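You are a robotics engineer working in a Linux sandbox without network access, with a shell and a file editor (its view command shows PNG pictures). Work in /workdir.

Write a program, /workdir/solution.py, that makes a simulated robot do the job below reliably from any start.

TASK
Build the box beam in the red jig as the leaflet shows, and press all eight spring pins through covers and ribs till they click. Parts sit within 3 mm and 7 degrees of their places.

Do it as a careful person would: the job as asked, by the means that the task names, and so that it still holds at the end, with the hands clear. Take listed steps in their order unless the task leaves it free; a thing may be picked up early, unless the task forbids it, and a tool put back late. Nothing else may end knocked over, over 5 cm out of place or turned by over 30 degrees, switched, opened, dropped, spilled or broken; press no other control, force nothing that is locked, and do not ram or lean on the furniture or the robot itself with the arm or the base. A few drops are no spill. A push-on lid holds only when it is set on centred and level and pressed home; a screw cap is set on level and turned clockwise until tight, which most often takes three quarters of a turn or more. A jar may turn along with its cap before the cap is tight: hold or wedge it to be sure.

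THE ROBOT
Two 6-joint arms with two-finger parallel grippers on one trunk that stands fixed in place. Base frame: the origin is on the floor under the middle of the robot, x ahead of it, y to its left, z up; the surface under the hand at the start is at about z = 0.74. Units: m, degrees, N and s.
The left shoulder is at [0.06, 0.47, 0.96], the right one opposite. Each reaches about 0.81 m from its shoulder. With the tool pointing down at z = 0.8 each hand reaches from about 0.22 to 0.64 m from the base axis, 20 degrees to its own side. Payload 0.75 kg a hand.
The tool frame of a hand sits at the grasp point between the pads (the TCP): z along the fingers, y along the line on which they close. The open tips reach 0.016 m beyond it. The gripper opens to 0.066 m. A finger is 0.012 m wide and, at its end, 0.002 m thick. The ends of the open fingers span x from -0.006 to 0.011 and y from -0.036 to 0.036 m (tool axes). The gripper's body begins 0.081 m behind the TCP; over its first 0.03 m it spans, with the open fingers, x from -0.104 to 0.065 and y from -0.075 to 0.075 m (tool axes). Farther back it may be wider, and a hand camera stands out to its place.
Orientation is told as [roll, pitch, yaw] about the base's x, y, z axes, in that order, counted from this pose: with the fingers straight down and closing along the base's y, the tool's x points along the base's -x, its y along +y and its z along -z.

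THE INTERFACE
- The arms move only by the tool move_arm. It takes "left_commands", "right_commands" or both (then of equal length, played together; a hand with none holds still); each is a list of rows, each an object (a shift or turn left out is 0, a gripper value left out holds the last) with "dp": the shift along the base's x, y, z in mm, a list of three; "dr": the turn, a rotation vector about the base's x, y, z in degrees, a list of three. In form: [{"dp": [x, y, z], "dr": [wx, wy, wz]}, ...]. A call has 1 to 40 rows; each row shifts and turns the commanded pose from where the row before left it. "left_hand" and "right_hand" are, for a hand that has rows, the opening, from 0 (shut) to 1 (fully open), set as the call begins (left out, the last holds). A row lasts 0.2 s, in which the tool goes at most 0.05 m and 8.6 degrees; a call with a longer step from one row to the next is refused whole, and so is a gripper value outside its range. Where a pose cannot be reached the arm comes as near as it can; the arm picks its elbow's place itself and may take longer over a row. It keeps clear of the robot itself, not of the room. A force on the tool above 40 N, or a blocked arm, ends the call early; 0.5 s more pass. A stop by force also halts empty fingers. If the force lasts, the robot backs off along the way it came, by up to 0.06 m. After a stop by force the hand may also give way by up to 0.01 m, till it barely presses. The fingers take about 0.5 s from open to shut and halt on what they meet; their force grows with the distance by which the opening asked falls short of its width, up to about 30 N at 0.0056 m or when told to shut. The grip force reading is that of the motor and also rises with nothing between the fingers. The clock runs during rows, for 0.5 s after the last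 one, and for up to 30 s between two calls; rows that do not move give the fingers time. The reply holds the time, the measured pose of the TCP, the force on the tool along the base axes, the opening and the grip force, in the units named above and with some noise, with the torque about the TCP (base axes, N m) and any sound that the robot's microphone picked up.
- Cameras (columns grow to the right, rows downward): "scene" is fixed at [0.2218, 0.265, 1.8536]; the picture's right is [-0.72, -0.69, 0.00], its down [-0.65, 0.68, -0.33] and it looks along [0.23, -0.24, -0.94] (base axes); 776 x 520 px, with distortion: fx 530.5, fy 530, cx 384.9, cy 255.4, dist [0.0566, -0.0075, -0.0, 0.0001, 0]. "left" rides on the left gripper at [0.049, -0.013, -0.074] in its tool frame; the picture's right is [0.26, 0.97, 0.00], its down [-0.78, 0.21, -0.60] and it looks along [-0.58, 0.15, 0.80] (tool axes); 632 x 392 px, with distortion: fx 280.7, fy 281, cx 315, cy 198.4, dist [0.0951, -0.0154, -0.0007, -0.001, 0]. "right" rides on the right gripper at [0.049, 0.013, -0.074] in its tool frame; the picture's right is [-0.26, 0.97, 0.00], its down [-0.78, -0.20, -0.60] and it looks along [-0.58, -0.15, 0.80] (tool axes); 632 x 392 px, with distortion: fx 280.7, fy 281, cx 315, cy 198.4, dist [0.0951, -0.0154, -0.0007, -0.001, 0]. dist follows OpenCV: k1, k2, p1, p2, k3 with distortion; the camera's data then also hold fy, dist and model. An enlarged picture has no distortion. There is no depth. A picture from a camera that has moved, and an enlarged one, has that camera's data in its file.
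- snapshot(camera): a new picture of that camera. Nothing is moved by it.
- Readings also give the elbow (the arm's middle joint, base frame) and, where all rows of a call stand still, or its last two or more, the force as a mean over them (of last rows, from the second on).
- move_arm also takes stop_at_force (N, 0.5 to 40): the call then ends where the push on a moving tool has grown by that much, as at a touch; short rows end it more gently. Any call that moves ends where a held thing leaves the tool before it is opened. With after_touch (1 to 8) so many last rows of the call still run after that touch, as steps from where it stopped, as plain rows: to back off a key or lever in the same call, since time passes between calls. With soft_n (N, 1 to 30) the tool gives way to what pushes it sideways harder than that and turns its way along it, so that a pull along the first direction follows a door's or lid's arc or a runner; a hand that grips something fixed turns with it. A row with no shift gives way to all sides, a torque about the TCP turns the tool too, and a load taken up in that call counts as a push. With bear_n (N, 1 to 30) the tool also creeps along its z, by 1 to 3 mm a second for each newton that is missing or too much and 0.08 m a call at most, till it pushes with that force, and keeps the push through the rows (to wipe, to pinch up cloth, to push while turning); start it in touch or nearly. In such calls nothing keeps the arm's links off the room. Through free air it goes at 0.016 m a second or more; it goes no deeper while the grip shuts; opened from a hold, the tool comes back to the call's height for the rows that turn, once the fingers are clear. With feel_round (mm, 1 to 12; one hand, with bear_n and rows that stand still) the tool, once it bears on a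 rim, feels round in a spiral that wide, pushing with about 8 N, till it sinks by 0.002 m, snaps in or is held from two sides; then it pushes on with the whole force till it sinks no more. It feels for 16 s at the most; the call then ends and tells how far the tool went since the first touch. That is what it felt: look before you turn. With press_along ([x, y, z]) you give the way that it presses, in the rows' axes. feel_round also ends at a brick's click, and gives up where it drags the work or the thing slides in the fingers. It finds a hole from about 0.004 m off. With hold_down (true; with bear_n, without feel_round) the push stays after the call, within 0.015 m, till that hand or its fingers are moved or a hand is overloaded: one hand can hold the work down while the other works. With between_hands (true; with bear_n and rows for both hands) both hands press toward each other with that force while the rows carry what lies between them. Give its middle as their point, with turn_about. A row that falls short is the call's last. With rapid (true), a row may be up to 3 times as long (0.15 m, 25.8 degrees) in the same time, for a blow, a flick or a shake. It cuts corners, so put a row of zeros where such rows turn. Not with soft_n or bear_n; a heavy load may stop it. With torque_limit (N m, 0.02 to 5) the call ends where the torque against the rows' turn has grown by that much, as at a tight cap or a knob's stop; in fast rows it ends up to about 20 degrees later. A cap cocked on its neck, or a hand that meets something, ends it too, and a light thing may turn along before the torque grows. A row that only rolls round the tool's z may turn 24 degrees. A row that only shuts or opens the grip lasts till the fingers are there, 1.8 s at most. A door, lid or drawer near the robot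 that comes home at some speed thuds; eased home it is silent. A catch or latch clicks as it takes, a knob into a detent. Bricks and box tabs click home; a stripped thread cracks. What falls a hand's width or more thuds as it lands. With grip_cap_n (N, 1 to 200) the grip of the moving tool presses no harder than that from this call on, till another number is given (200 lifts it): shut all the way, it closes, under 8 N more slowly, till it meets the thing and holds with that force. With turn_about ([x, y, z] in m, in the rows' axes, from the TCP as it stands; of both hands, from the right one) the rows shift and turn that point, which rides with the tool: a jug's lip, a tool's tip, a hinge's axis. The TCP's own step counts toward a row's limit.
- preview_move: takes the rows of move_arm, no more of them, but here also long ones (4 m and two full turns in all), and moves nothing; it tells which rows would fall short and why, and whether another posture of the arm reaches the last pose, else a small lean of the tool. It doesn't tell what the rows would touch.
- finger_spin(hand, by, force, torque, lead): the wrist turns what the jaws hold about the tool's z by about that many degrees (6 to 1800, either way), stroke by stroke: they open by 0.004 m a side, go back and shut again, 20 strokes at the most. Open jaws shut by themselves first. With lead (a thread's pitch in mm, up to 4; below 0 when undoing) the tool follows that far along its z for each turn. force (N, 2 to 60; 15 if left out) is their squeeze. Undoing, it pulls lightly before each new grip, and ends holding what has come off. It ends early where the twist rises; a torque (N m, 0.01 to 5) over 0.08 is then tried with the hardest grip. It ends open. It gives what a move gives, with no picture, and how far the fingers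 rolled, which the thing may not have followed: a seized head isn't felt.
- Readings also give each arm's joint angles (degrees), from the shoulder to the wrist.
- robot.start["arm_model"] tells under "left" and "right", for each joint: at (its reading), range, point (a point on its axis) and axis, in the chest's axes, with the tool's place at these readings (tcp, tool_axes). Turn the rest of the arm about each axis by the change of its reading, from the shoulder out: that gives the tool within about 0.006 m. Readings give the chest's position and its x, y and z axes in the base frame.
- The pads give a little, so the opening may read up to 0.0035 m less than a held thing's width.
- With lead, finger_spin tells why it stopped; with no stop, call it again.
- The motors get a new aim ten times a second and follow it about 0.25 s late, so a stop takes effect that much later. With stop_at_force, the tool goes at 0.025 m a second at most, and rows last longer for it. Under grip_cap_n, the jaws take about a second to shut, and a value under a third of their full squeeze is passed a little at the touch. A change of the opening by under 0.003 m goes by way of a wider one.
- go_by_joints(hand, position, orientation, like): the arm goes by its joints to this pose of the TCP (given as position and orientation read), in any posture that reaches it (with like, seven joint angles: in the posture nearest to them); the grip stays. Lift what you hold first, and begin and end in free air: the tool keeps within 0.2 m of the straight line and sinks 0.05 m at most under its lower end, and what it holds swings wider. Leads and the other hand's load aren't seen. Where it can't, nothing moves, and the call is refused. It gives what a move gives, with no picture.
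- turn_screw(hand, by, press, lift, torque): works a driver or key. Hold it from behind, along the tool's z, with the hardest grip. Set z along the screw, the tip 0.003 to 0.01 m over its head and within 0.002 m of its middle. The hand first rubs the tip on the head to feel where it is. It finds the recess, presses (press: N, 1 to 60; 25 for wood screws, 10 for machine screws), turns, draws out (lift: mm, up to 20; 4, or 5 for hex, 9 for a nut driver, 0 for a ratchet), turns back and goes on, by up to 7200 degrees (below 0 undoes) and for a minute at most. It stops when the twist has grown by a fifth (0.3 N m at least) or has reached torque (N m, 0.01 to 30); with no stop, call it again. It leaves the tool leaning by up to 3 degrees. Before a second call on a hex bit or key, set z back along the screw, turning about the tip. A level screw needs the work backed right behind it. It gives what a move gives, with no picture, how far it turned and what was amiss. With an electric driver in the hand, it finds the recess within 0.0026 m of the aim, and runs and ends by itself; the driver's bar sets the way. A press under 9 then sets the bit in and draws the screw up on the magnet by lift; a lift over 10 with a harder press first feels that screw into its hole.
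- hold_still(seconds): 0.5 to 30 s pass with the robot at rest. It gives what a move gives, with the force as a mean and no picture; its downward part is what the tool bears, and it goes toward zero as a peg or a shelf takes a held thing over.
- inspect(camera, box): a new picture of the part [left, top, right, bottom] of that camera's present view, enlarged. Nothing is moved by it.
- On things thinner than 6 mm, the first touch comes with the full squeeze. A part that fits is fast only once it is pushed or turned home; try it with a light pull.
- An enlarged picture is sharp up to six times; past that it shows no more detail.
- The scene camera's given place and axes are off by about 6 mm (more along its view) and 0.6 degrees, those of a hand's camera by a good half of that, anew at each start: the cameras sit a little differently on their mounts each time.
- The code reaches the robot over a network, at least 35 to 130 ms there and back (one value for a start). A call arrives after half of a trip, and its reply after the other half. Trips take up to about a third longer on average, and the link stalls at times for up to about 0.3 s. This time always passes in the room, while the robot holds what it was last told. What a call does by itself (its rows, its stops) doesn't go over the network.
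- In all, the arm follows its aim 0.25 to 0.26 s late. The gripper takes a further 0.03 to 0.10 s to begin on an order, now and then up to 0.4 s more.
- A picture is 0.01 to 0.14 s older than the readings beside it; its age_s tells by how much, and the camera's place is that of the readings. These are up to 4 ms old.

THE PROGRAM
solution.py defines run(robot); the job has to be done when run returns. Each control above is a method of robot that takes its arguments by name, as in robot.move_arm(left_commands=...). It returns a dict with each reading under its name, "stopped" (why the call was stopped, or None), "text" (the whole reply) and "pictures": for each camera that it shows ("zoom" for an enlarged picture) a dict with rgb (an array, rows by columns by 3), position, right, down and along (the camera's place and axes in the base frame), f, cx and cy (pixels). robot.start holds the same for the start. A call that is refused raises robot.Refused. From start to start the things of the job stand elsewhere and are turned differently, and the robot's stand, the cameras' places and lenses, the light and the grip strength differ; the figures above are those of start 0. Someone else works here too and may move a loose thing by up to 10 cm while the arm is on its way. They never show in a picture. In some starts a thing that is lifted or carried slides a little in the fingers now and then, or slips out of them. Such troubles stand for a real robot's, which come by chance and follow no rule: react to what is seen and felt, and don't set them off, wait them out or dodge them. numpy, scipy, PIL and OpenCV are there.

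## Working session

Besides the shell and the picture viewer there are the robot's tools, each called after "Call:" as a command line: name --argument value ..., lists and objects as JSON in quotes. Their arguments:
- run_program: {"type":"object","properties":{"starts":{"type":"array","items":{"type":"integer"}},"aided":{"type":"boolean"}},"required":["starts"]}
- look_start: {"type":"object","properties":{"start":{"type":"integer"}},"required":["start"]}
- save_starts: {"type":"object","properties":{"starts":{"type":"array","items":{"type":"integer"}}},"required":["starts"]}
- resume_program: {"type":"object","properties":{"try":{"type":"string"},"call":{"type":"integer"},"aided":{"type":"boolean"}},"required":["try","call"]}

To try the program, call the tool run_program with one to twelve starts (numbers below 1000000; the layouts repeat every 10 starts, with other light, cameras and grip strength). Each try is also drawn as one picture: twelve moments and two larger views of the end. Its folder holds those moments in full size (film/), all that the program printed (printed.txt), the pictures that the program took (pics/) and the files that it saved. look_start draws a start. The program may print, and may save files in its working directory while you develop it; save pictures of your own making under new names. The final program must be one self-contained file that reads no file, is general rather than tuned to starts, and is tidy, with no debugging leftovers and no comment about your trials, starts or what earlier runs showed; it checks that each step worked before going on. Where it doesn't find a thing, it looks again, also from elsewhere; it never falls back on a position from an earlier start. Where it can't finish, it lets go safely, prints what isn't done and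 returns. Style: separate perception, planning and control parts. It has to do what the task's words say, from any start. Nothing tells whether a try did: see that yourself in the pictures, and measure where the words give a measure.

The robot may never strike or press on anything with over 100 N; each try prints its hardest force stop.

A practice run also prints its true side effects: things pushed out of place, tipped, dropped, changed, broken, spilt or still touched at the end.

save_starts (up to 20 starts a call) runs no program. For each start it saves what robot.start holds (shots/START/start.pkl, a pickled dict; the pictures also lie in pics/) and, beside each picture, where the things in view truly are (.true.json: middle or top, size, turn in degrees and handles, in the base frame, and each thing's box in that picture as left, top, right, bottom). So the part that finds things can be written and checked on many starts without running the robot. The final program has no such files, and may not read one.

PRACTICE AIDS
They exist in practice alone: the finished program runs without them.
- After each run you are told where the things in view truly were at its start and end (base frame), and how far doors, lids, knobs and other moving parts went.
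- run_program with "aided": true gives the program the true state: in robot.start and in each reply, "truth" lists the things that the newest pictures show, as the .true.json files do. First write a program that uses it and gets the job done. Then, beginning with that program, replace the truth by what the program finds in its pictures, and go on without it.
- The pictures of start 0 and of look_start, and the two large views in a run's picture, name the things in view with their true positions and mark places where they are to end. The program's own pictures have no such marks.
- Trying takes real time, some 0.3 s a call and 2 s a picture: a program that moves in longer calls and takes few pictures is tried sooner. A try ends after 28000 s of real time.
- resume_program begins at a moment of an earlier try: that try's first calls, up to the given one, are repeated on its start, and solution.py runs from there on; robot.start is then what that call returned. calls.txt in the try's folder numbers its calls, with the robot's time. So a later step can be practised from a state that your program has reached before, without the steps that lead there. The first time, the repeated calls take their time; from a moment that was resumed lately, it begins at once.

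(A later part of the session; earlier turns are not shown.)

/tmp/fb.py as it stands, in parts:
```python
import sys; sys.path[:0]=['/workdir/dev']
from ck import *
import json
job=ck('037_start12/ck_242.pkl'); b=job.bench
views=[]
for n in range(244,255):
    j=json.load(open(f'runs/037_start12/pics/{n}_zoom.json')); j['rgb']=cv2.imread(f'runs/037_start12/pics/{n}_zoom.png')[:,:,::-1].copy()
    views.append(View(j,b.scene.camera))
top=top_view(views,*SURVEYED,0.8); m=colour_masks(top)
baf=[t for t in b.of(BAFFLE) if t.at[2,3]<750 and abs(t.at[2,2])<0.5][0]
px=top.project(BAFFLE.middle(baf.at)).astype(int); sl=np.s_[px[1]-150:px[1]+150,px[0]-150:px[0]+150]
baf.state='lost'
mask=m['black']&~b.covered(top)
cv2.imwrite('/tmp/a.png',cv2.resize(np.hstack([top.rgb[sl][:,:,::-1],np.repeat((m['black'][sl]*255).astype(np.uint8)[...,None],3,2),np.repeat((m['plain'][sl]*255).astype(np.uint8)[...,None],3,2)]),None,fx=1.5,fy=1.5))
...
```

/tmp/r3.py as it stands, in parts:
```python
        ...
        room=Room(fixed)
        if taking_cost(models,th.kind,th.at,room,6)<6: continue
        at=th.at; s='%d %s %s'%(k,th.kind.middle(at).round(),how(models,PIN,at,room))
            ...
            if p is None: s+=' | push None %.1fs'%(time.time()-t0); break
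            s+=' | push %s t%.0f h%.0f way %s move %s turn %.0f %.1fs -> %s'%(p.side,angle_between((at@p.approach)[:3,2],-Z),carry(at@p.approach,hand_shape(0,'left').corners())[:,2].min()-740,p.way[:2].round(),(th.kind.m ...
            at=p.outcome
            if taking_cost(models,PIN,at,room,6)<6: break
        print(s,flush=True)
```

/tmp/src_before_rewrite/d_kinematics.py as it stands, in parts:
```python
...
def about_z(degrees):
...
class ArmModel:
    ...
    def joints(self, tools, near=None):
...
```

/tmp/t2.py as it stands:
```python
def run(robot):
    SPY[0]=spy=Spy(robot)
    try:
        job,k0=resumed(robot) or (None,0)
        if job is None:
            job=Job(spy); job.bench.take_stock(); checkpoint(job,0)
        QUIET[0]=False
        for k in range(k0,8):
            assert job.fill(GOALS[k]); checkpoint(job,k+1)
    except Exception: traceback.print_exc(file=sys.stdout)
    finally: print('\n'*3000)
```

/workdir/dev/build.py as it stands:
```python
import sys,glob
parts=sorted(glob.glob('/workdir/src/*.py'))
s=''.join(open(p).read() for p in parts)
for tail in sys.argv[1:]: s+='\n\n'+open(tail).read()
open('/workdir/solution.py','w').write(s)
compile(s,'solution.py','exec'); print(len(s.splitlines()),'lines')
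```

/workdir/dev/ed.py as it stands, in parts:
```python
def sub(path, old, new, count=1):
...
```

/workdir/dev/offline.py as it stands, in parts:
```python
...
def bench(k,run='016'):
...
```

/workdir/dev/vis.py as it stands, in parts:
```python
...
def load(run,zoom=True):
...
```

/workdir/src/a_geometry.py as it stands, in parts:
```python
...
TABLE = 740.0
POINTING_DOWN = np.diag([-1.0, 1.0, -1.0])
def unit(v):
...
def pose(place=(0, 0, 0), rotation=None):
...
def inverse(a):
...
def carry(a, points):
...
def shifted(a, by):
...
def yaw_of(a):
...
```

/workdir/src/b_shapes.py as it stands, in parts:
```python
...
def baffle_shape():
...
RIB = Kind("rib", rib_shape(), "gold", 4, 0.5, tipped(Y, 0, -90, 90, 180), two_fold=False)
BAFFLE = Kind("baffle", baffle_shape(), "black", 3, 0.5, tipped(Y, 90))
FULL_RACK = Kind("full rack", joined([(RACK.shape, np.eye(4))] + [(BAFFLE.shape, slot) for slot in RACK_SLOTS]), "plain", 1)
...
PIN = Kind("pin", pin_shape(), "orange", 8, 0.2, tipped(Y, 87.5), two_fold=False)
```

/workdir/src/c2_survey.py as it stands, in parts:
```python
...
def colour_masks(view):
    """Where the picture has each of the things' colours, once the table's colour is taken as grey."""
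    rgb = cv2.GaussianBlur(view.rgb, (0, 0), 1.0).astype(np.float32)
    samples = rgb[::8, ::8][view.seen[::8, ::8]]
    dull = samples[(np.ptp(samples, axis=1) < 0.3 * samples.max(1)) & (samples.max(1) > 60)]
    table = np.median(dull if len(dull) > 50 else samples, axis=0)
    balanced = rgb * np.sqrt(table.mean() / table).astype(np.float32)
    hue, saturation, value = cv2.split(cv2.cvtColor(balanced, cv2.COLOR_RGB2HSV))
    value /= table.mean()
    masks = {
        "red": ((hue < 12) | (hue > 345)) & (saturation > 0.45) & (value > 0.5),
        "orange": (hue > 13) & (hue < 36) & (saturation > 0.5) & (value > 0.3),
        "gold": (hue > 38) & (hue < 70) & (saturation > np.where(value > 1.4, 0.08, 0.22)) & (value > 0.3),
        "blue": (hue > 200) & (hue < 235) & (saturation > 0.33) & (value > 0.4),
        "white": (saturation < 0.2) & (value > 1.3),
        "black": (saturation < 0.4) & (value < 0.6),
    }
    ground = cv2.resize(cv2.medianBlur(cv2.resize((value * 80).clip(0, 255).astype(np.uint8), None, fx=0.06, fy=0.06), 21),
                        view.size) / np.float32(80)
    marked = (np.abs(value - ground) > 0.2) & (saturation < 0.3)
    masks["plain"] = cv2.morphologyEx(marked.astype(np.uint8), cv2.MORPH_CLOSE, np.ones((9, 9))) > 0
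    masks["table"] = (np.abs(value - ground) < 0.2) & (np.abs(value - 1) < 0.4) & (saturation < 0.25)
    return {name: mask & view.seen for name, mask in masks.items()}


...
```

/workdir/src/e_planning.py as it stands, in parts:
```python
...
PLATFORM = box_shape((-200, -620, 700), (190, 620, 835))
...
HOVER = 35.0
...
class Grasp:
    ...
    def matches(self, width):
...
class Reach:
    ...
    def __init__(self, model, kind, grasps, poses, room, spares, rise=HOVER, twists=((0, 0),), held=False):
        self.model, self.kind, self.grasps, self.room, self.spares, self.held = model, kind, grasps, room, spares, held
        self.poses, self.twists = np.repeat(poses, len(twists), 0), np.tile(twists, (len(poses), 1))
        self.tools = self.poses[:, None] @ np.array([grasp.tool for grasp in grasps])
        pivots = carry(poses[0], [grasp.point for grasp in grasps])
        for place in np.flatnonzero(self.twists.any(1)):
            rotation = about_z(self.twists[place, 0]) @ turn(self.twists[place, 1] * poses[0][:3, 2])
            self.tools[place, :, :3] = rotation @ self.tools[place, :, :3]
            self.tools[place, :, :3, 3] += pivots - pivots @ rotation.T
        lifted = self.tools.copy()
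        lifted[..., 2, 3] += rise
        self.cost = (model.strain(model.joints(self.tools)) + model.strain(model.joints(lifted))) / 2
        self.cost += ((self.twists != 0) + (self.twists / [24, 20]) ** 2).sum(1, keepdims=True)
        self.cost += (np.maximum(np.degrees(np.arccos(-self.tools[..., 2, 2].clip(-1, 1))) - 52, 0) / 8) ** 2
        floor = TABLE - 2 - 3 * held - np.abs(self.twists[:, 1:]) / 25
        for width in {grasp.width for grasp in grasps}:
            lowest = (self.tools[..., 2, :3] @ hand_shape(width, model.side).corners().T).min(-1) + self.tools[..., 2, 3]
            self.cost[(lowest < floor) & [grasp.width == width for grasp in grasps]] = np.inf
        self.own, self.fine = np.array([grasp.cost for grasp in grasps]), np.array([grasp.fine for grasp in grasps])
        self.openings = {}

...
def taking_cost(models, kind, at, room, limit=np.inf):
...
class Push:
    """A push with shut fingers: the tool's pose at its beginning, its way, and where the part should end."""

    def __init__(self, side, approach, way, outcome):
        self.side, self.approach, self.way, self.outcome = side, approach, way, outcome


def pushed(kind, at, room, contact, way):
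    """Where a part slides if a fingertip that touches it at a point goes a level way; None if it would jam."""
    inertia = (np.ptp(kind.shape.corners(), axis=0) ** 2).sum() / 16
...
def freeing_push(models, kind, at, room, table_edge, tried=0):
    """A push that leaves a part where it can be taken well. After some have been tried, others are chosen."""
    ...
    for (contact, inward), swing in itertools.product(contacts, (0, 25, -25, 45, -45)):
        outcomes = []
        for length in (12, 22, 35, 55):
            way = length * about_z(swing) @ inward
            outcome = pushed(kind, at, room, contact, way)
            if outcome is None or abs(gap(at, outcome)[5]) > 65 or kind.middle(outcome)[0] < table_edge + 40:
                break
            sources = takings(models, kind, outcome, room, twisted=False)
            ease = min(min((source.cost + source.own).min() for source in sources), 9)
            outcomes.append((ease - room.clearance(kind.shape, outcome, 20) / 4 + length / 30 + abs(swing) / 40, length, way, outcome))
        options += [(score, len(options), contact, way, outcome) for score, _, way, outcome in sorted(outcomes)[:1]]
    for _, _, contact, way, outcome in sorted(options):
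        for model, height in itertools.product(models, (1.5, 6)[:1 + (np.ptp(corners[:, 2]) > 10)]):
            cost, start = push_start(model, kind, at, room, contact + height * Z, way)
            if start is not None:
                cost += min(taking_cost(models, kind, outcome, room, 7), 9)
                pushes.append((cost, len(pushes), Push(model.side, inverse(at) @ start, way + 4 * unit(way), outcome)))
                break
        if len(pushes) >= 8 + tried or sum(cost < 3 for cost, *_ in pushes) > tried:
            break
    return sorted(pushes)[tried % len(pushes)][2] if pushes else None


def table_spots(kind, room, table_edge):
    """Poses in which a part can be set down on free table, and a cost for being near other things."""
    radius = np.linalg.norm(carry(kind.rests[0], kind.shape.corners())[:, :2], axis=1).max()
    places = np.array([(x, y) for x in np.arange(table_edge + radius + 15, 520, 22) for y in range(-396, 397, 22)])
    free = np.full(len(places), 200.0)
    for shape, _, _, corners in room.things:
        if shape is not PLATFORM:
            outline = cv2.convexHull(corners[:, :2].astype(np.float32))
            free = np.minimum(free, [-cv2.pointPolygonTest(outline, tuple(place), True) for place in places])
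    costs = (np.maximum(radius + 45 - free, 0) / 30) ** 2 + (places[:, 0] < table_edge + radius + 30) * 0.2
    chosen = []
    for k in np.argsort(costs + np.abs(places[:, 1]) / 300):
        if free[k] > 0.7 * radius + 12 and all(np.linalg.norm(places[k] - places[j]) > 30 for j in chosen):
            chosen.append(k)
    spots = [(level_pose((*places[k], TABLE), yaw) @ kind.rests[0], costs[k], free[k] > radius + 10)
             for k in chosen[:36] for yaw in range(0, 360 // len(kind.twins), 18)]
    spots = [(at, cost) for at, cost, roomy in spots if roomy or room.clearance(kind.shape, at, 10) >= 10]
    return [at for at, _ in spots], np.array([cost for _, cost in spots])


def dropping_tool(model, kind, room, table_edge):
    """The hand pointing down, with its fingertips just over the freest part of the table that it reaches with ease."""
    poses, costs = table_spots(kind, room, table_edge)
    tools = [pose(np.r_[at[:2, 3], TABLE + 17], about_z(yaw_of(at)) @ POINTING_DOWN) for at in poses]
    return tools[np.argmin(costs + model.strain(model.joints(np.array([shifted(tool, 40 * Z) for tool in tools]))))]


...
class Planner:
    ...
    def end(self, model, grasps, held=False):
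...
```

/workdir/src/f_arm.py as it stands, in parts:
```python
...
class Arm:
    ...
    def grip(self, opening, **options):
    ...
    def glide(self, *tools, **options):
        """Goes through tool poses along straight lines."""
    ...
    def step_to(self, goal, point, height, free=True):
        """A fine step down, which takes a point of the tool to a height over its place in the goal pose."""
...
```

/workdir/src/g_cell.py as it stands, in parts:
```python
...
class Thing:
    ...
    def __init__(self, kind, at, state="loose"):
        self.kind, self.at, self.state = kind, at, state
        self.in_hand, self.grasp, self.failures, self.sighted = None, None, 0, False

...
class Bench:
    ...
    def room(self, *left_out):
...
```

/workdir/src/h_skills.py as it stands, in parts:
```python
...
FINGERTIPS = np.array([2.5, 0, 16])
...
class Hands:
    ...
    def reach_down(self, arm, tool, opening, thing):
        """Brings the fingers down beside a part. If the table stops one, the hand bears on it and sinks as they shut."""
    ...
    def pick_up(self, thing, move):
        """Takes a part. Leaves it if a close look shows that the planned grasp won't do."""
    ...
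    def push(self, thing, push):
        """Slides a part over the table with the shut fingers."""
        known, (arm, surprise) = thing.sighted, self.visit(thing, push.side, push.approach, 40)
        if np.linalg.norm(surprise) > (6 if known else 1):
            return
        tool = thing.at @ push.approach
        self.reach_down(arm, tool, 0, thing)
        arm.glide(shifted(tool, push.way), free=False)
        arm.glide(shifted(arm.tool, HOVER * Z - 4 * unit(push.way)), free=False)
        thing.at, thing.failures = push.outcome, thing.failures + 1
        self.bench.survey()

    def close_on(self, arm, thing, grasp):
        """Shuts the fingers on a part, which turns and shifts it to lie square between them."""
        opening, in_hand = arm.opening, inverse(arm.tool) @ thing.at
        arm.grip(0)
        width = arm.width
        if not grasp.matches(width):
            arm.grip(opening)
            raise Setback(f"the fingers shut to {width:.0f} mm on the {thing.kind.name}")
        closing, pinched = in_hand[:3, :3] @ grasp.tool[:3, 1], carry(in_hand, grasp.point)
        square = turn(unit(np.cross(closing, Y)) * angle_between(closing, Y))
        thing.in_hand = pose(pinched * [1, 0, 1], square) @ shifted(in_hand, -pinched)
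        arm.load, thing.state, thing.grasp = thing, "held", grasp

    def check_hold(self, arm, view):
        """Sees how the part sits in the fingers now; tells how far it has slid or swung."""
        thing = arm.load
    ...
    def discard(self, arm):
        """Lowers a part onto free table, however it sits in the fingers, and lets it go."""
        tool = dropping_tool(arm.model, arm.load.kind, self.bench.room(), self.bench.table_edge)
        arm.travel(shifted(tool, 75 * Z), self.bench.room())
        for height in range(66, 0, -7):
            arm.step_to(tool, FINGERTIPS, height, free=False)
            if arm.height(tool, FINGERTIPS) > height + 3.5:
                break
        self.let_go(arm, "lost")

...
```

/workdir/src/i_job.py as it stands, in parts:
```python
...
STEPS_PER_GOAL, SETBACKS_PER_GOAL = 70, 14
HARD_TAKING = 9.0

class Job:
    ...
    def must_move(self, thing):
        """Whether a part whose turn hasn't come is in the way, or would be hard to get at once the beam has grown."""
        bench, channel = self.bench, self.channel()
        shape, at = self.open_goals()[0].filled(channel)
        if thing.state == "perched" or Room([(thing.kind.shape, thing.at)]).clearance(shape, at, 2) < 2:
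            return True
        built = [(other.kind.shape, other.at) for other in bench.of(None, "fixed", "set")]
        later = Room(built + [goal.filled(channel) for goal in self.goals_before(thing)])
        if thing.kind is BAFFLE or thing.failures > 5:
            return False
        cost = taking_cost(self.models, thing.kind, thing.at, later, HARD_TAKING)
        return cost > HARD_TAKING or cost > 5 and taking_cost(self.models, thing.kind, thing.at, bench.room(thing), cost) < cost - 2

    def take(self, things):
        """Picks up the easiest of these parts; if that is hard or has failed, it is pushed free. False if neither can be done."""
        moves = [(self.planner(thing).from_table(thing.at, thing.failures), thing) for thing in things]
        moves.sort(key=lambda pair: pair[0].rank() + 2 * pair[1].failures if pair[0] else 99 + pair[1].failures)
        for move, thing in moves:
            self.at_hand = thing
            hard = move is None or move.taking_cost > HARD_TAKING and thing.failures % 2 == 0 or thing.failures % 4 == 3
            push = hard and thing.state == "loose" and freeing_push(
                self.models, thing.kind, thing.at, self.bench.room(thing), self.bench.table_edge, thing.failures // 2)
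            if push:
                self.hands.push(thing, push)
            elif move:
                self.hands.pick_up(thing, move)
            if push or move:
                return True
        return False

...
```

View /tmp/m.png

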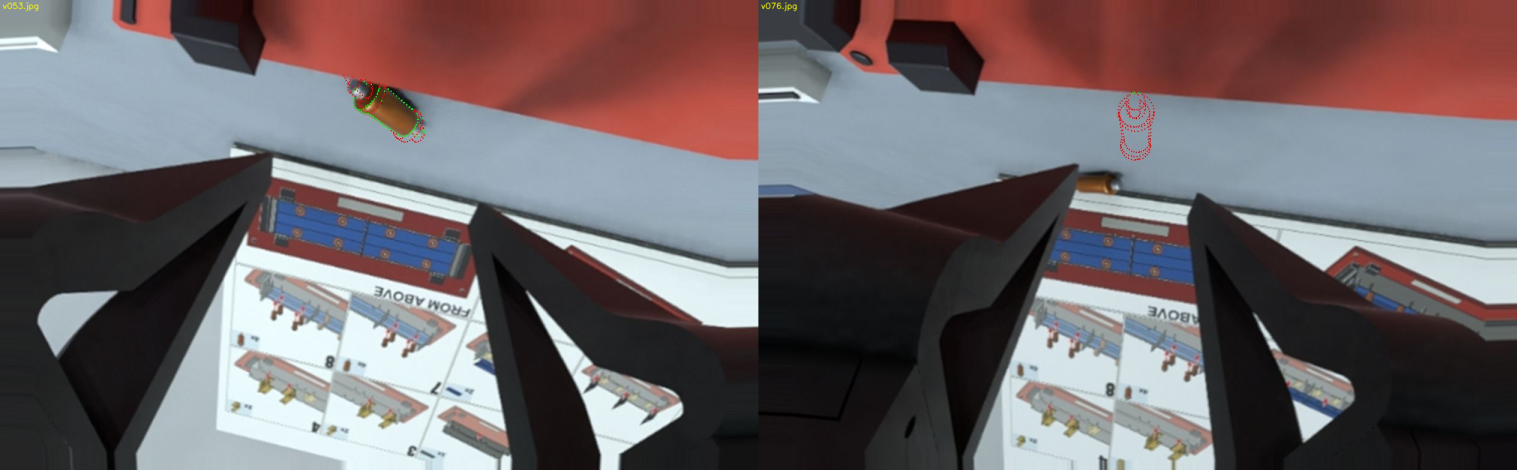

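```bash
cd /workdir; cat > /tmp/e1.py <<'E'
import sys; sys.path.insert(0,'/workdir/dev')
from ed import sub
P='src/e_planning.py'
sub(P,"(self.twists / [24, 20]) ** 2).sum(1, keepdims=True)\n","(self.twists / [24, 15]) ** 2).sum(1, keepdims=True)\n        self.cost[(np.abs(self.twists[:, :1]) > 15) & [grasp.width > 30 for grasp in grasps]] = np.inf\n")
sub(P,'''    """A push with shut fingers: the tool's pose at its beginning, its way, and where the part should end."""

    def __init__(self, side, approach, way, outcome):
        self.side, self.approach, self.way, self.outcome = side, approach, way, outcome
''','''    """A push with shut fingers: the tool's pose at its beginning, its way, and where the part should end.

    Its cost includes that of taking the part afterwards.
    """

    def __init__(self, cost, side, approach, way, outcome):
        self.cost, self.side, self.approach, self.way, self.outcome = cost, side, approach, way, outcome
''')
sub(P,"for source in sources), 9)\n","for source in sources), 14)\n")
sub(P,'''                cost += min(taking_cost(models, kind, outcome, room, 7), 9)
                pushes.append((cost, len(pushes), Push(model.side, inverse(at) @ start, way + 4 * unit(way), outcome)))
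                break
        if len(pushes) >= 8 + tried or sum(cost < 3 for cost, *_ in pushes) > tried:
            break
    return sorted(pushes)[tried % len(pushes)][2] if pushes else None
''','''                cost += min(taking_cost(models, kind, outcome, room, 14), 14)
                pushes.append(Push(cost, model.side, inverse(at) @ start, way + 4 * unit(way), outcome))
                break
        if len(pushes) >= 8 + tried or sum(push.cost < 3 for push in pushes) > tried:
            break
    return sorted(pushes, key=lambda push: push.cost)[tried % len(pushes)] if pushes else None
''')
sub(P,'''def table_spots(kind, room, table_edge):
    """Poses in which a part can be set down on free table, and a cost for being near other things."""
    radius = np.linalg.norm(carry(kind.rests[0], kind.shape.corners())[:, :2], axis=1).max()
    places = np.array([(x, y) for x in np.arange(table_edge + radius + 15, 520, 22) for y in range(-396, 397, 22)])
    free = np.full(len(places), 200.0)
    for shape, _, _, corners in room.things:
        if shape is not PLATFORM:
            outline = cv2.convexHull(corners[:, :2].astype(np.float32))
            free = np.minimum(free, [-cv2.pointPolygonTest(outline, tuple(place), True) for place in places])
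    costs =''','''def free_table(room, nearest):
    """Places on the near part of the table, from that x on, and how far each lies from the things round it."""
    places = np.array([(x, y) for x in np.arange(nearest, 520, 22) for y in range(-396, 397, 22)])
    free = np.full(len(places), 200.0)
    for shape, _, _, corners in room.things:
        if shape is not PLATFORM:
            outline = cv2.convexHull(corners[:, :2].astype(np.float32))
            free = np.minimum(free, [-cv2.pointPolygonTest(outline, tuple(place), True) for place in places])
    return places, free


def table_spots(kind, room, table_edge):
    """Poses in which a part can be set down on free table, and a cost for being near other things."""
    radius = np.linalg.norm(carry(kind.rests[0], kind.shape.corners())[:, :2], axis=1).max()
    places, free = free_table(room, table_edge + radius + 15)
    costs =''')
sub(P,'''def dropping_tool(model, kind, room, table_edge):
    """The hand pointing down, with its fingertips just over the freest part of the table that it reaches with ease."""
    poses, costs = table_spots(kind, room, table_edge)
    tools = [pose(np.r_[at[:2, 3], TABLE + 17], about_z(yaw_of(at)) @ POINTING_DOWN) for at in poses]
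    return tools[np.argmin(costs + model.strain(model.joints(np.array([shifted(tool, 40 * Z) for tool in tools]))))]
''','''def dropping_tool(model, room, table_edge):
    """The hand pointing down, with its fingertips just over the freest part of the table that it reaches with ease."""
    places, free = free_table(room, table_edge + 60)
    tools = np.array([pose((*place, TABLE + 17), POINTING_DOWN) for place in places])
    strain = model.strain(model.joints(pose(50 * Z) @ tools))
    return tools[np.argmin(strain - np.minimum(free, places[:, 0] - table_edge - 30).clip(None, 90) / 10)]
''')
H='src/h_skills.py'
sub(H,"dropping_tool(arm.model, arm.load.kind, self.bench.room(), self.bench.table_edge)","dropping_tool(arm.model, self.bench.room(), self.bench.table_edge)")
sub(H,'''        tool = thing.at @ push.approach
        self.reach_down(arm, tool, 0, thing)
        arm.glide(shifted(tool, push.way), free=False)
        arm.glide(shifted(arm.tool, HOVER * Z - 4 * unit(push.way)), free=False)
        thing.at, thing.failures = push.outcome, thing.failures + 1
''','''        tool, thing.pushes = thing.at @ push.approach, thing.pushes + 1
        self.reach_down(arm, tool, 0, thing)
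        arm.glide(shifted(tool, push.way), free=False)
        arm.step_to(shifted(tool, push.way), FINGERTIPS, 0, free=False)
        arm.glide(shifted(arm.tool, HOVER * Z - 4 * unit(push.way)), free=False)
        thing.at, thing.failures = push.outcome, 0
''')
sub(H,'''        """Shuts the fingers on a part, which turns and shifts it to lie square between them."""
        opening, in_hand = arm.opening, inverse(arm.tool) @ thing.at
        arm.grip(0)
        width = arm.width
        if not grasp.matches(width):
            arm.grip(opening)
''','''        """Shuts the fingers on a part, which turns and shifts it to lie square between them.

        They shut gently at first on a pin, which a hard pinch in the wrong place would shoot away.
        """
        opening, in_hand = arm.opening, inverse(arm.tool) @ thing.at
        if thing.kind is PIN:
            arm.grip(0, grip_cap_n=5)
            arm.grip(0)
        if thing.kind is not PIN or grasp.matches(arm.width - 1):
            arm.grip(0, grip_cap_n=200)
        width = arm.width
        if not grasp.matches(width):
            arm.grip(opening, grip_cap_n=200)
''')
sub('src/g_cell.py',"self.in_hand, self.grasp, self.failures, self.sighted = None, None, 0, False","self.in_hand, self.grasp, self.failures, self.pushes, self.sighted = None, None, 0, 0, False")
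J='src/i_job.py'
sub(J,"HARD_TAKING = 9.0","EASY_TAKING, HARD_TAKING = 5.0, 9.0")
sub(J,"thing.kind is BAFFLE or thing.failures > 5:","thing.kind is BAFFLE or thing.failures + thing.pushes > 5:")
sub(J,"cost > HARD_TAKING or cost > 5 and","cost > HARD_TAKING or cost > EASY_TAKING and")
sub(J,'''            hard = move is None or move.taking_cost > HARD_TAKING and thing.failures % 2 == 0 or thing.failures % 4 == 3
            push = hard and thing.state == "loose" and freeing_push(
                self.models, thing.kind, thing.at, self.bench.room(thing), self.bench.table_edge, thing.failures // 2)
            if push:
                self.hands.push(thing, push)
            elif move:
                self.hands.pick_up(thing, move)
            if push or move:
                return True
''','''            cost = move.taking_cost if move and thing.failures % 4 < 3 else np.inf
            push = cost > EASY_TAKING and thing.state == "loose" and freeing_push(
                self.models, thing.kind, thing.at, self.bench.room(thing), self.bench.table_edge,
                thing.failures % 3 + max(thing.pushes - 2, 0))
            if push and push.cost + 2 < cost:
                self.hands.push(thing, push)
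            elif move:
                self.hands.pick_up(thing, move)
            if push or move:
                return True
''')
sub('src/b_shapes.py','baffle_shape(), "black"','baffle_shape(), "dark"')
sub('src/c2_survey.py','''        "black": (saturation < 0.4) & (value < 0.6),\n''','')
sub('src/c2_survey.py','''    masks["table"] = (np.abs(value - ground) < 0.2) & (np.abs(value - 1) < 0.4) & (saturation < 0.25)\n''','''    masks["dark"] = (value < 0.82 * ground) & (saturation < 0.4)\n''')
E
python3 /tmp/e1.py; sed -i "s/m\['black'\]/m['dark']/g" /tmp/fb.py; python3 /tmp/fb.py; python3 dev/build.py; cat /tmp/r2.py; python3 dev/mont.py 4 /tmp/m.png $(ls runs/03[67]_start*/pics/000_scene.png)
```

```text
[84 83 87] [204 201 203]
[429.93 206.76 741.19] 0.738295205812885 0.7318112109800754 0.9636487968208144
[525.63 103.42 740.9 ] 0.3786896591924512 0.357846690153604 0.43272452819483215
2566 lines
import sys; sys.path.insert(0,'/workdir/dev')
from offline import *
def how(models,kind,at,room):
    best=None
    for s in takings(models,kind,at,room):
        i,c=s.easiest()
        if np.isfinite(c) and (best is None or c<best.cost): best=Move(c,s,i,None)
    return 'none' if best is None else '%.1f %s t%.0f tw%s o%s'%(best.cost,best.side[0],angle_between((at@best.approach)[:3,2],-Z),best.twist,best.opening)
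if __name__=='__main__':
  for k in range(10):
    b=quick(k); C=b.of(JIG)[0].at@pose((0,0,10)); models=[a.model for a in b.arms]
    fixed=[(t.kind.shape,t.at) for t in b.things if t.state=='fixed']+[(PLATFORM,np.eye(4))]
    beam=[(g.kind.shape,C@g.in_channel) for g in GOALS if g.kind in (CHANNEL,BAFFLE,COVER)]
    for th in b.things:
        if th.state!='loose' or th.kind in (CHANNEL,BAFFLE): continue
        t0=time.time(); later=taking_cost(models,th.kind,th.at,Room(fixed+beam),4)
        if later<4: continue
        print(k,th.kind.name,th.kind.middle(th.at).round(),'| later',how(models,th.kind,th.at,Room(fixed+beam)),'| now',how(models,th.kind,th.at,b.room(th)),'%.1fs'%(time.time()-t0),flush=True)
```

View /tmp/m.png

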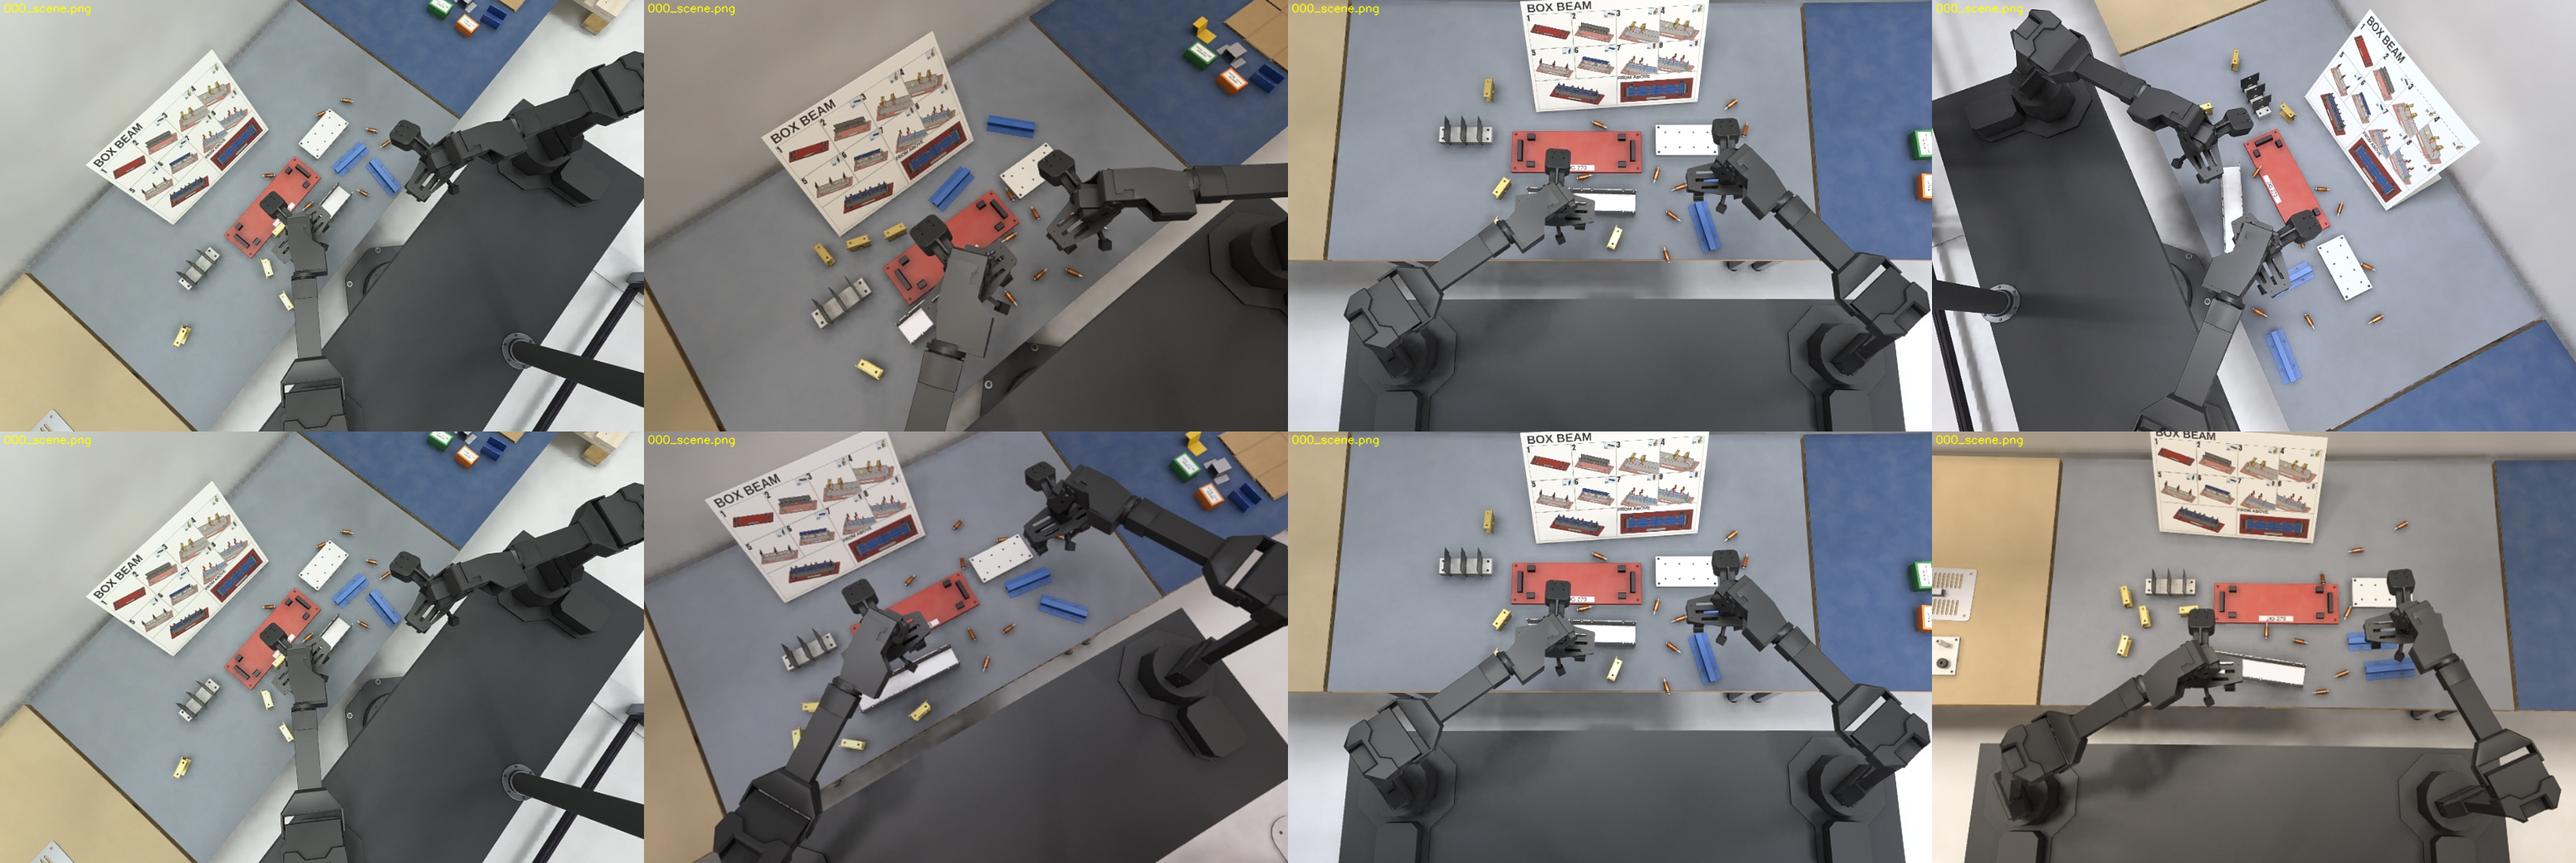

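```bash
cd /workdir; sed -i "s/s+=' | push %s t%.0f/s+=' | push c%.1f'%p.cost+' %s t%.0f/; s/<6: continue/<5: continue/; s/room,6)<6: break/room,6)<5: break/" /tmp/r3.py; (python3 /tmp/r3.py 0 1 2 3 4 > /tmp/o1.txt 2>&1 &  python3 /tmp/r3.py 5 6 7 8 9 > /tmp/o2.txt 2>&1; wait); cat /tmp/o1.txt /tmp/o2.txt
```

```text
0 [ 639. -222.  746.] none | push c2.7 right t22 h6 way [ -7. -59.] move [ -9. -54.] turn -6 6.1s -> 0.0 r t28 tw[0 0] o32
0 [636.  48. 747.] 13.1 l t37 tw[-12  36] o30 | push c2.6 left t43 h6 way [-1. 39.] move [ 9. 15.] turn -59 1.2s -> 1.6 l t39 tw[0 0] o32
1 [ 526. -186.  746.] 12.5 r t36 tw[ 12 -36] o32 | push c2.7 right t12 h1 way [-14.  -9.] move [-14.   3.] turn -14 9.7s -> 2.7 r t29 tw[0 0] o19
2 [ 583. -354.  746.] none | push c4.9 right t0 h1 way [  2. -16.] move [ 4. -9.] turn -12 23.0s -> 4.8 r t12 tw[0 0] o21
4 [ 510. -411.  747.] 13.9 r t47 tw[  0 -36] o21 | push c0.4 right t12 h1 way [-59.  -0.] move [-55.   0.] turn -1 1.4s -> 0.0 r t28 tw[0 0] o32
5 [629.  81. 746.] 6.4 l t42 tw[-24  26] o30 | push c1.4 left t37 h1 way [-20.  16.] move [-10.  12.] turn -45 0.8s -> 1.0 l t34 tw[0 0] o32
5 [630. -65. 747.] 5.3 r t43 tw[  0 -26] o32 | push c2.1 right t37 h1 way [-26.  -2.] move [-20.   2.] turn -30 0.6s -> 1.5 r t35 tw[0 0] o32
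6 [623.  50. 746.] 10.3 l t44 tw[  0 -36] o24 | push c3.6 left t43 h6 way [30. 51.] move [13. 49.] turn 38 3.5s -> 2.3 l t44 tw[0 0] o24
7 [ 789. -427.  746.] 9.8 r t50 tw[48  0] o38 | push c4.0 right t55 h-2 way [-39.  -5.] move [-23.   5.] turn 62 1.9s -> 2.4 r t40 tw[0 0] o32
7 [ 715. -304.  746.] 5.1 r t26 tw[ 0 26] o32 | push c0.6 right t30 h1 way [-25.  -6.] move [-15.  -1.] turn -45 0.7s -> 0.4 r t34 tw[0 0] o32
8 [643. -52. 747.] 7.9 r t46 tw[ 24 -14] o30 | push c2.6 right t43 h5 way [ -3. -39.] move [  4. -29.] turn 52 1.2s -> 1.6 r t34 tw[0 0] o32
8 [ 645. -298.  746.] 5.5 r t22 tw[0 0] o19 | push c1.6 right t22 h6 way [15. 36.] move [13. 26.] turn -59 1.2s -> 0.7 r t35 tw[0 0] o24
9 [493. -46. 747.] 6.8 r t36 tw[ 0 36] o32 | push c2.7 left t43 h6 way [-10.  24.] move [-7. 22.] turn -21 16.4s -> 1.5 r t22 tw[0 0] o19
```

```bash
cd /workdir; python3 dev/build.py dev/tail.py dev/t2.py; cat dev/brief.sh
```

```text
2696 lines
#!/bin/bash
# brief.sh [run]: setbacks and results
cd /workdir/runs; d=${1:-$(ls -d [0-9]* | tail -1)}; for x in ${d%%_*}*; do echo "## $x"; awk '/^=== checkpoint/{g=$6} /^!!|^RESULT|^DISCARD|^PUSH|^PRESS HOME|^SEARCH|thud|Error|^  File/{print "g" g, $0}' $x/printed.txt | sed 's/  */ /g; s/\[ /[/g; s/; the commanded.*//; s/(the readings.*//' | cut -c1-170; done
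```

Call:
run_program --starts '[22,23,27,29]' --aided true

```text
start 22: the program ran to its end; ended at 1910 s after 854 calls; force stops 0; side effects: none; picture: runs/038_start22/film.png
truly, at the start (base frame, m): notched channel middle [0.361, 0.056, 0.763], turned -92.0 degrees; flanged rib middle [0.353, 0.348, 0.759], turned 74.0 degrees; flanged rib middle [0.272, 0.064, 0.759], turned -168.0 degrees; flanged rib middle [0.282, 0.24, 0.759], turned -38.0 degrees; flanged rib middle [0.409, 0.283, 0.759], turned 154.0 degrees; baffle plate middle [0.545, 0.28, 0.779], turned -90.0 degrees; baffle plate middle [0.545, 0.24, 0.779], turned -90.0 degrees; baffle plate middle [0.545, 0.2, 0.779], turned -90.0 degrees; hat cover middle [0.331, -0.393, 0.748], turned 42.0 degrees; hat cover middle [0.443, -0.352, 0.748], turned -96.0 degrees; spring pin middle [0.581, -0.224, 0.746], turned -110.0 degrees; spring pin middle [0.688, -0.272, 0.746], turned -158.0 degrees; spring pin middle [0.583, -0.359, 0.746], turned 164.0 degrees; spring pin middle [0.39, -0.145, 0.746], turned -93.0 degrees; spring pin middle [0.603, -0.076, 0.746], turned -159.0 degrees; spring pin middle [0.354, -0.239, 0.746], turned -173.0 degrees
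truly, at the end (base frame, m): notched channel middle [0.505, -0.04, 0.773], turned -90.0 degrees; flanged rib middle [0.505, -0.072, 0.771], turned -90.0 degrees; flanged rib middle [0.505, -0.134, 0.771], turned 90.0 degrees; flanged rib middle [0.505, -0.006, 0.771], turned 90.0 degrees; flanged rib middle [0.505, 0.056, 0.771], turned -90.0 degrees; baffle plate middle [0.505, -0.168, 0.785], turned 90.0 degrees; baffle plate middle [0.505, -0.04, 0.785], turned -90.0 degrees; baffle plate middle [0.505, 0.089, 0.785], turned -90.0 degrees; hat cover middle [0.505, -0.103, 0.798], turned -90.0 degrees; hat cover middle [0.505, 0.025, 0.798], turned 90.0 degrees; spring pin middle [0.521, -0.133, 0.803], turned 128.0 degrees; spring pin middle [0.488, -0.133, 0.803], turned 129.0 degrees; spring pin middle [0.489, -0.073, 0.803], turned 74.0 degrees; spring pin middle [0.488, -0.005, 0.803], turned 101.0 degrees; spring pin middle [0.521, -0.005, 0.803], turned 144.0 degrees; spring pin middle [0.521, 0.055, 0.803], turned 117.0 degrees

start 23: the program ran to its end; ended at 1641 s after 660 calls; force stops 0; side effects: none; picture: runs/038_start23/film.png
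truly, at the start (base frame, m): notched channel middle [0.371, 0.101, 0.763], turned -85.0 degrees; flanged rib middle [0.397, 0.305, 0.759], turned 89.0 degrees; flanged rib middle [0.673, 0.198, 0.759], turned 102.0 degrees; flanged rib middle [0.646, 0.109, 0.759], turned -174.0 degrees; flanged rib middle [0.646, 0.323, 0.759], turned 137.0 degrees; baffle plate middle [0.545, 0.33, 0.779], turned -90.0 degrees; baffle plate middle [0.545, 0.29, 0.779], turned -90.0 degrees; baffle plate middle [0.545, 0.25, 0.779], turned -90.0 degrees; hat cover middle [0.272, -0.063, 0.748], turned 104.0 degrees; hat cover middle [0.42, -0.283, 0.748], turned -84.0 degrees; spring pin middle [0.749, -0.328, 0.746], turned 135.0 degrees; spring pin middle [0.292, -0.328, 0.746], turned -161.0 degrees; spring pin middle [0.325, -0.166, 0.746], turned 103.0 degrees; spring pin middle [0.332, -0.26, 0.746], turned -110.0 degrees; spring pin middle [0.41, -0.165, 0.746], turned -19.0 degrees; spring pin middle [0.626, -0.193, 0.746], turned -118.0 degrees
truly, at the end (base frame, m): notched channel middle [0.505, 0.01, 0.773], turned 90.0 degrees; flanged rib middle [0.504, 0.105, 0.771], turned -90.0 degrees; flanged rib middle [0.505, -0.023, 0.771], turned -90.0 degrees; flanged rib middle [0.506, -0.084, 0.771], turned 90.0 degrees; flanged rib middle [0.505, 0.044, 0.771], turned 90.0 degrees; baffle plate middle [0.344, -0.002, 0.77], turned 88.0 degrees; baffle plate middle [0.505, 0.01, 0.785], turned -90.0 degrees; baffle plate middle [0.505, 0.139, 0.785], turned -90.0 degrees; hat cover middle [0.272, -0.063, 0.748], turned 104.0 degrees; hat cover middle [0.42, -0.283, 0.748], turned -84.0 degrees; spring pin middle [0.749, -0.328, 0.746], turned 135.0 degrees;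 spring pin middle [0.292, -0.328, 0.746], turned -161.0 degrees; spring pin middle [0.325, -0.166, 0.746], turned 103.0 degrees; spring pin middle [0.332, -0.26, 0.746], turned -110.0 degrees; spring pin middle [0.41, -0.165, 0.746], turned -19.0 degrees; spring pin middle [0.626, -0.193, 0.746], turned -118.0 degrees

start 27: the program ran to its end; ended at 2489 s after 1177 calls; force stops 2, the hardest at 40 N; side effects: none; picture: runs/038_start27/film.png
truly, at the start (base frame, m): notched channel middle [0.375, -0.029, 0.763], turned -98.0 degrees; flanged rib middle [0.527, 0.137, 0.759], turned 7.0 degrees; flanged rib middle [0.565, 0.305, 0.759], turned -76.0 degrees; flanged rib middle [0.511, 0.253, 0.759], turned -78.0 degrees; flanged rib middle [0.431, 0.302, 0.759], turned -103.0 degrees; baffle plate middle [0.595, 0.23, 0.779], turned -90.0 degrees; baffle plate middle [0.595, 0.19, 0.779], turned -90.0 degrees; baffle plate middle [0.595, 0.15, 0.779], turned -90.0 degrees; hat cover middle [0.382, -0.383, 0.748], turned -84.0 degrees; hat cover middle [0.457, -0.34, 0.748], turned -86.0 degrees; spring pin middle [0.366, -0.258, 0.746], turned 22.0 degrees; spring pin middle [0.479, -0.065, 0.749], turned -92.0 degrees; spring pin middle [0.319, -0.203, 0.746], turned 7.0 degrees; spring pin middle [0.529, -0.278, 0.746], turned -114.0 degrees; spring pin middle [0.627, -0.214, 0.748], turned -85.0 degrees; spring pin middle [0.78, -0.43, 0.746], turned 29.0 degrees
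truly, at the end (base frame, m): notched channel middle [0.555, -0.09, 0.773], turned -90.0 degrees; flanged rib middle [0.554, -0.186, 0.771], turned 90.0 degrees; flanged rib middle [0.554, -0.123, 0.771], turned -90.0 degrees; baffle plate middle [0.555, -0.218, 0.785], turned 90.0 degrees; baffle plate middle [0.555, -0.09, 0.785], turned 90.0 degrees; baffle plate middle [0.555, 0.038, 0.785], turned -90.0 degrees; hat cover middle [0.554, -0.027, 0.798], turned -90.0 degrees; hat cover middle [0.554, -0.155, 0.798], turned 90.0 degrees; spring pin middle [0.571, 0.003, 0.803], turned 93.0 degrees; spring pin middle [0.538, 0.003, 0.803], turned 88.0 degrees; spring pin middle [0.571, -0.057, 0.803], turned 87.0 degrees; spring pin middle [0.571, -0.185, 0.803], turned -70.0 degrees; spring pin middle [0.571, -0.125, 0.803], turned 71.0 degrees; spring pin middle [0.809, -0.389, 0.746], turned -89.0 degrees; spring pin middle [0.538, -0.057, 0.803], turned 113.0 degrees; spring pin middle [0.538, -0.185, 0.803], turned 62.0 degrees

start 29: the program ran to its end; ended at 1120 s after 424 calls; force stops 0; side effects: none; picture: runs/038_start29/film.png
truly, at the start (base frame, m): notched channel middle [0.43, 0.003, 0.763], turned -91.0 degrees; flanged rib middle [0.335, 0.25, 0.759], turned 172.0 degrees; flanged rib middle [0.551, 0.401, 0.759], turned 100.0 degrees; flanged rib middle [0.708, 0.134, 0.759], turned -164.0 degrees; flanged rib middle [0.438, 0.419, 0.759], turned 165.0 degrees; baffle plate middle [0.595, 0.33, 0.779], turned -90.0 degrees; baffle plate middle [0.595, 0.29, 0.779], turned -90.0 degrees; baffle plate middle [0.595, 0.25, 0.779], turned -90.0 degrees; hat cover middle [0.328, -0.219, 0.748], turned -91.0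 degrees; hat cover middle [0.438, -0.237, 0.748], turned 113.0 degrees; spring pin middle [0.65, -0.228, 0.746], turned 49.0 degrees; spring pin middle [0.679, -0.443, 0.746], turned -152.0 degrees; spring pin middle [0.356, -0.377, 0.746], turned -179.0 degrees; spring pin middle [0.648, -0.061, 0.746], turned 153.0 degrees; spring pin middle [0.432, -0.395, 0.746], turned -77.0 degrees; spring pin middle [0.346, 0.046, 0.746], turned -84.0 degrees
truly, at the end (base frame, m): notched channel middle [0.555, 0.01, 0.773], turned -90.0 degrees; flanged rib middle [0.555, 0.043, 0.771], turned 90.0 degrees; flanged rib middle [0.556, -0.023, 0.771], turned -90.0 degrees; flanged rib middle [0.693, 0.079, 0.749], turned -60.0 degrees; flanged rib middle [0.555, 0.105, 0.771], turned -90.0 degrees; baffle plate middle [0.595, 0.33, 0.779], turned -90.0 degrees; baffle plate middle [0.595, 0.29, 0.779], turned -90.0 degrees; baffle plate middle [0.595, 0.25, 0.779], turned -90.0 degrees; hat cover middle [0.328, -0.219, 0.748], turned -91.0 degrees; hat cover middle [0.438, -0.237, 0.748], turned 113.0 degrees; spring pin middle [0.65, -0.228, 0.746], turned 49.0 degrees; spring pin middle [0.679, -0.443, 0.746], turned -152.0 degrees; spring pin middle [0.356, -0.377, 0.746], turned -179.0 degrees; spring pin middle [0.342, 0.13, 0.746], turned 146.0 degrees; spring pin middle [0.432, -0.395, 0.746], turned -77.0 degrees; spring pin middle [0.346, 0.046, 0.746], turned -84.0 degrees
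```

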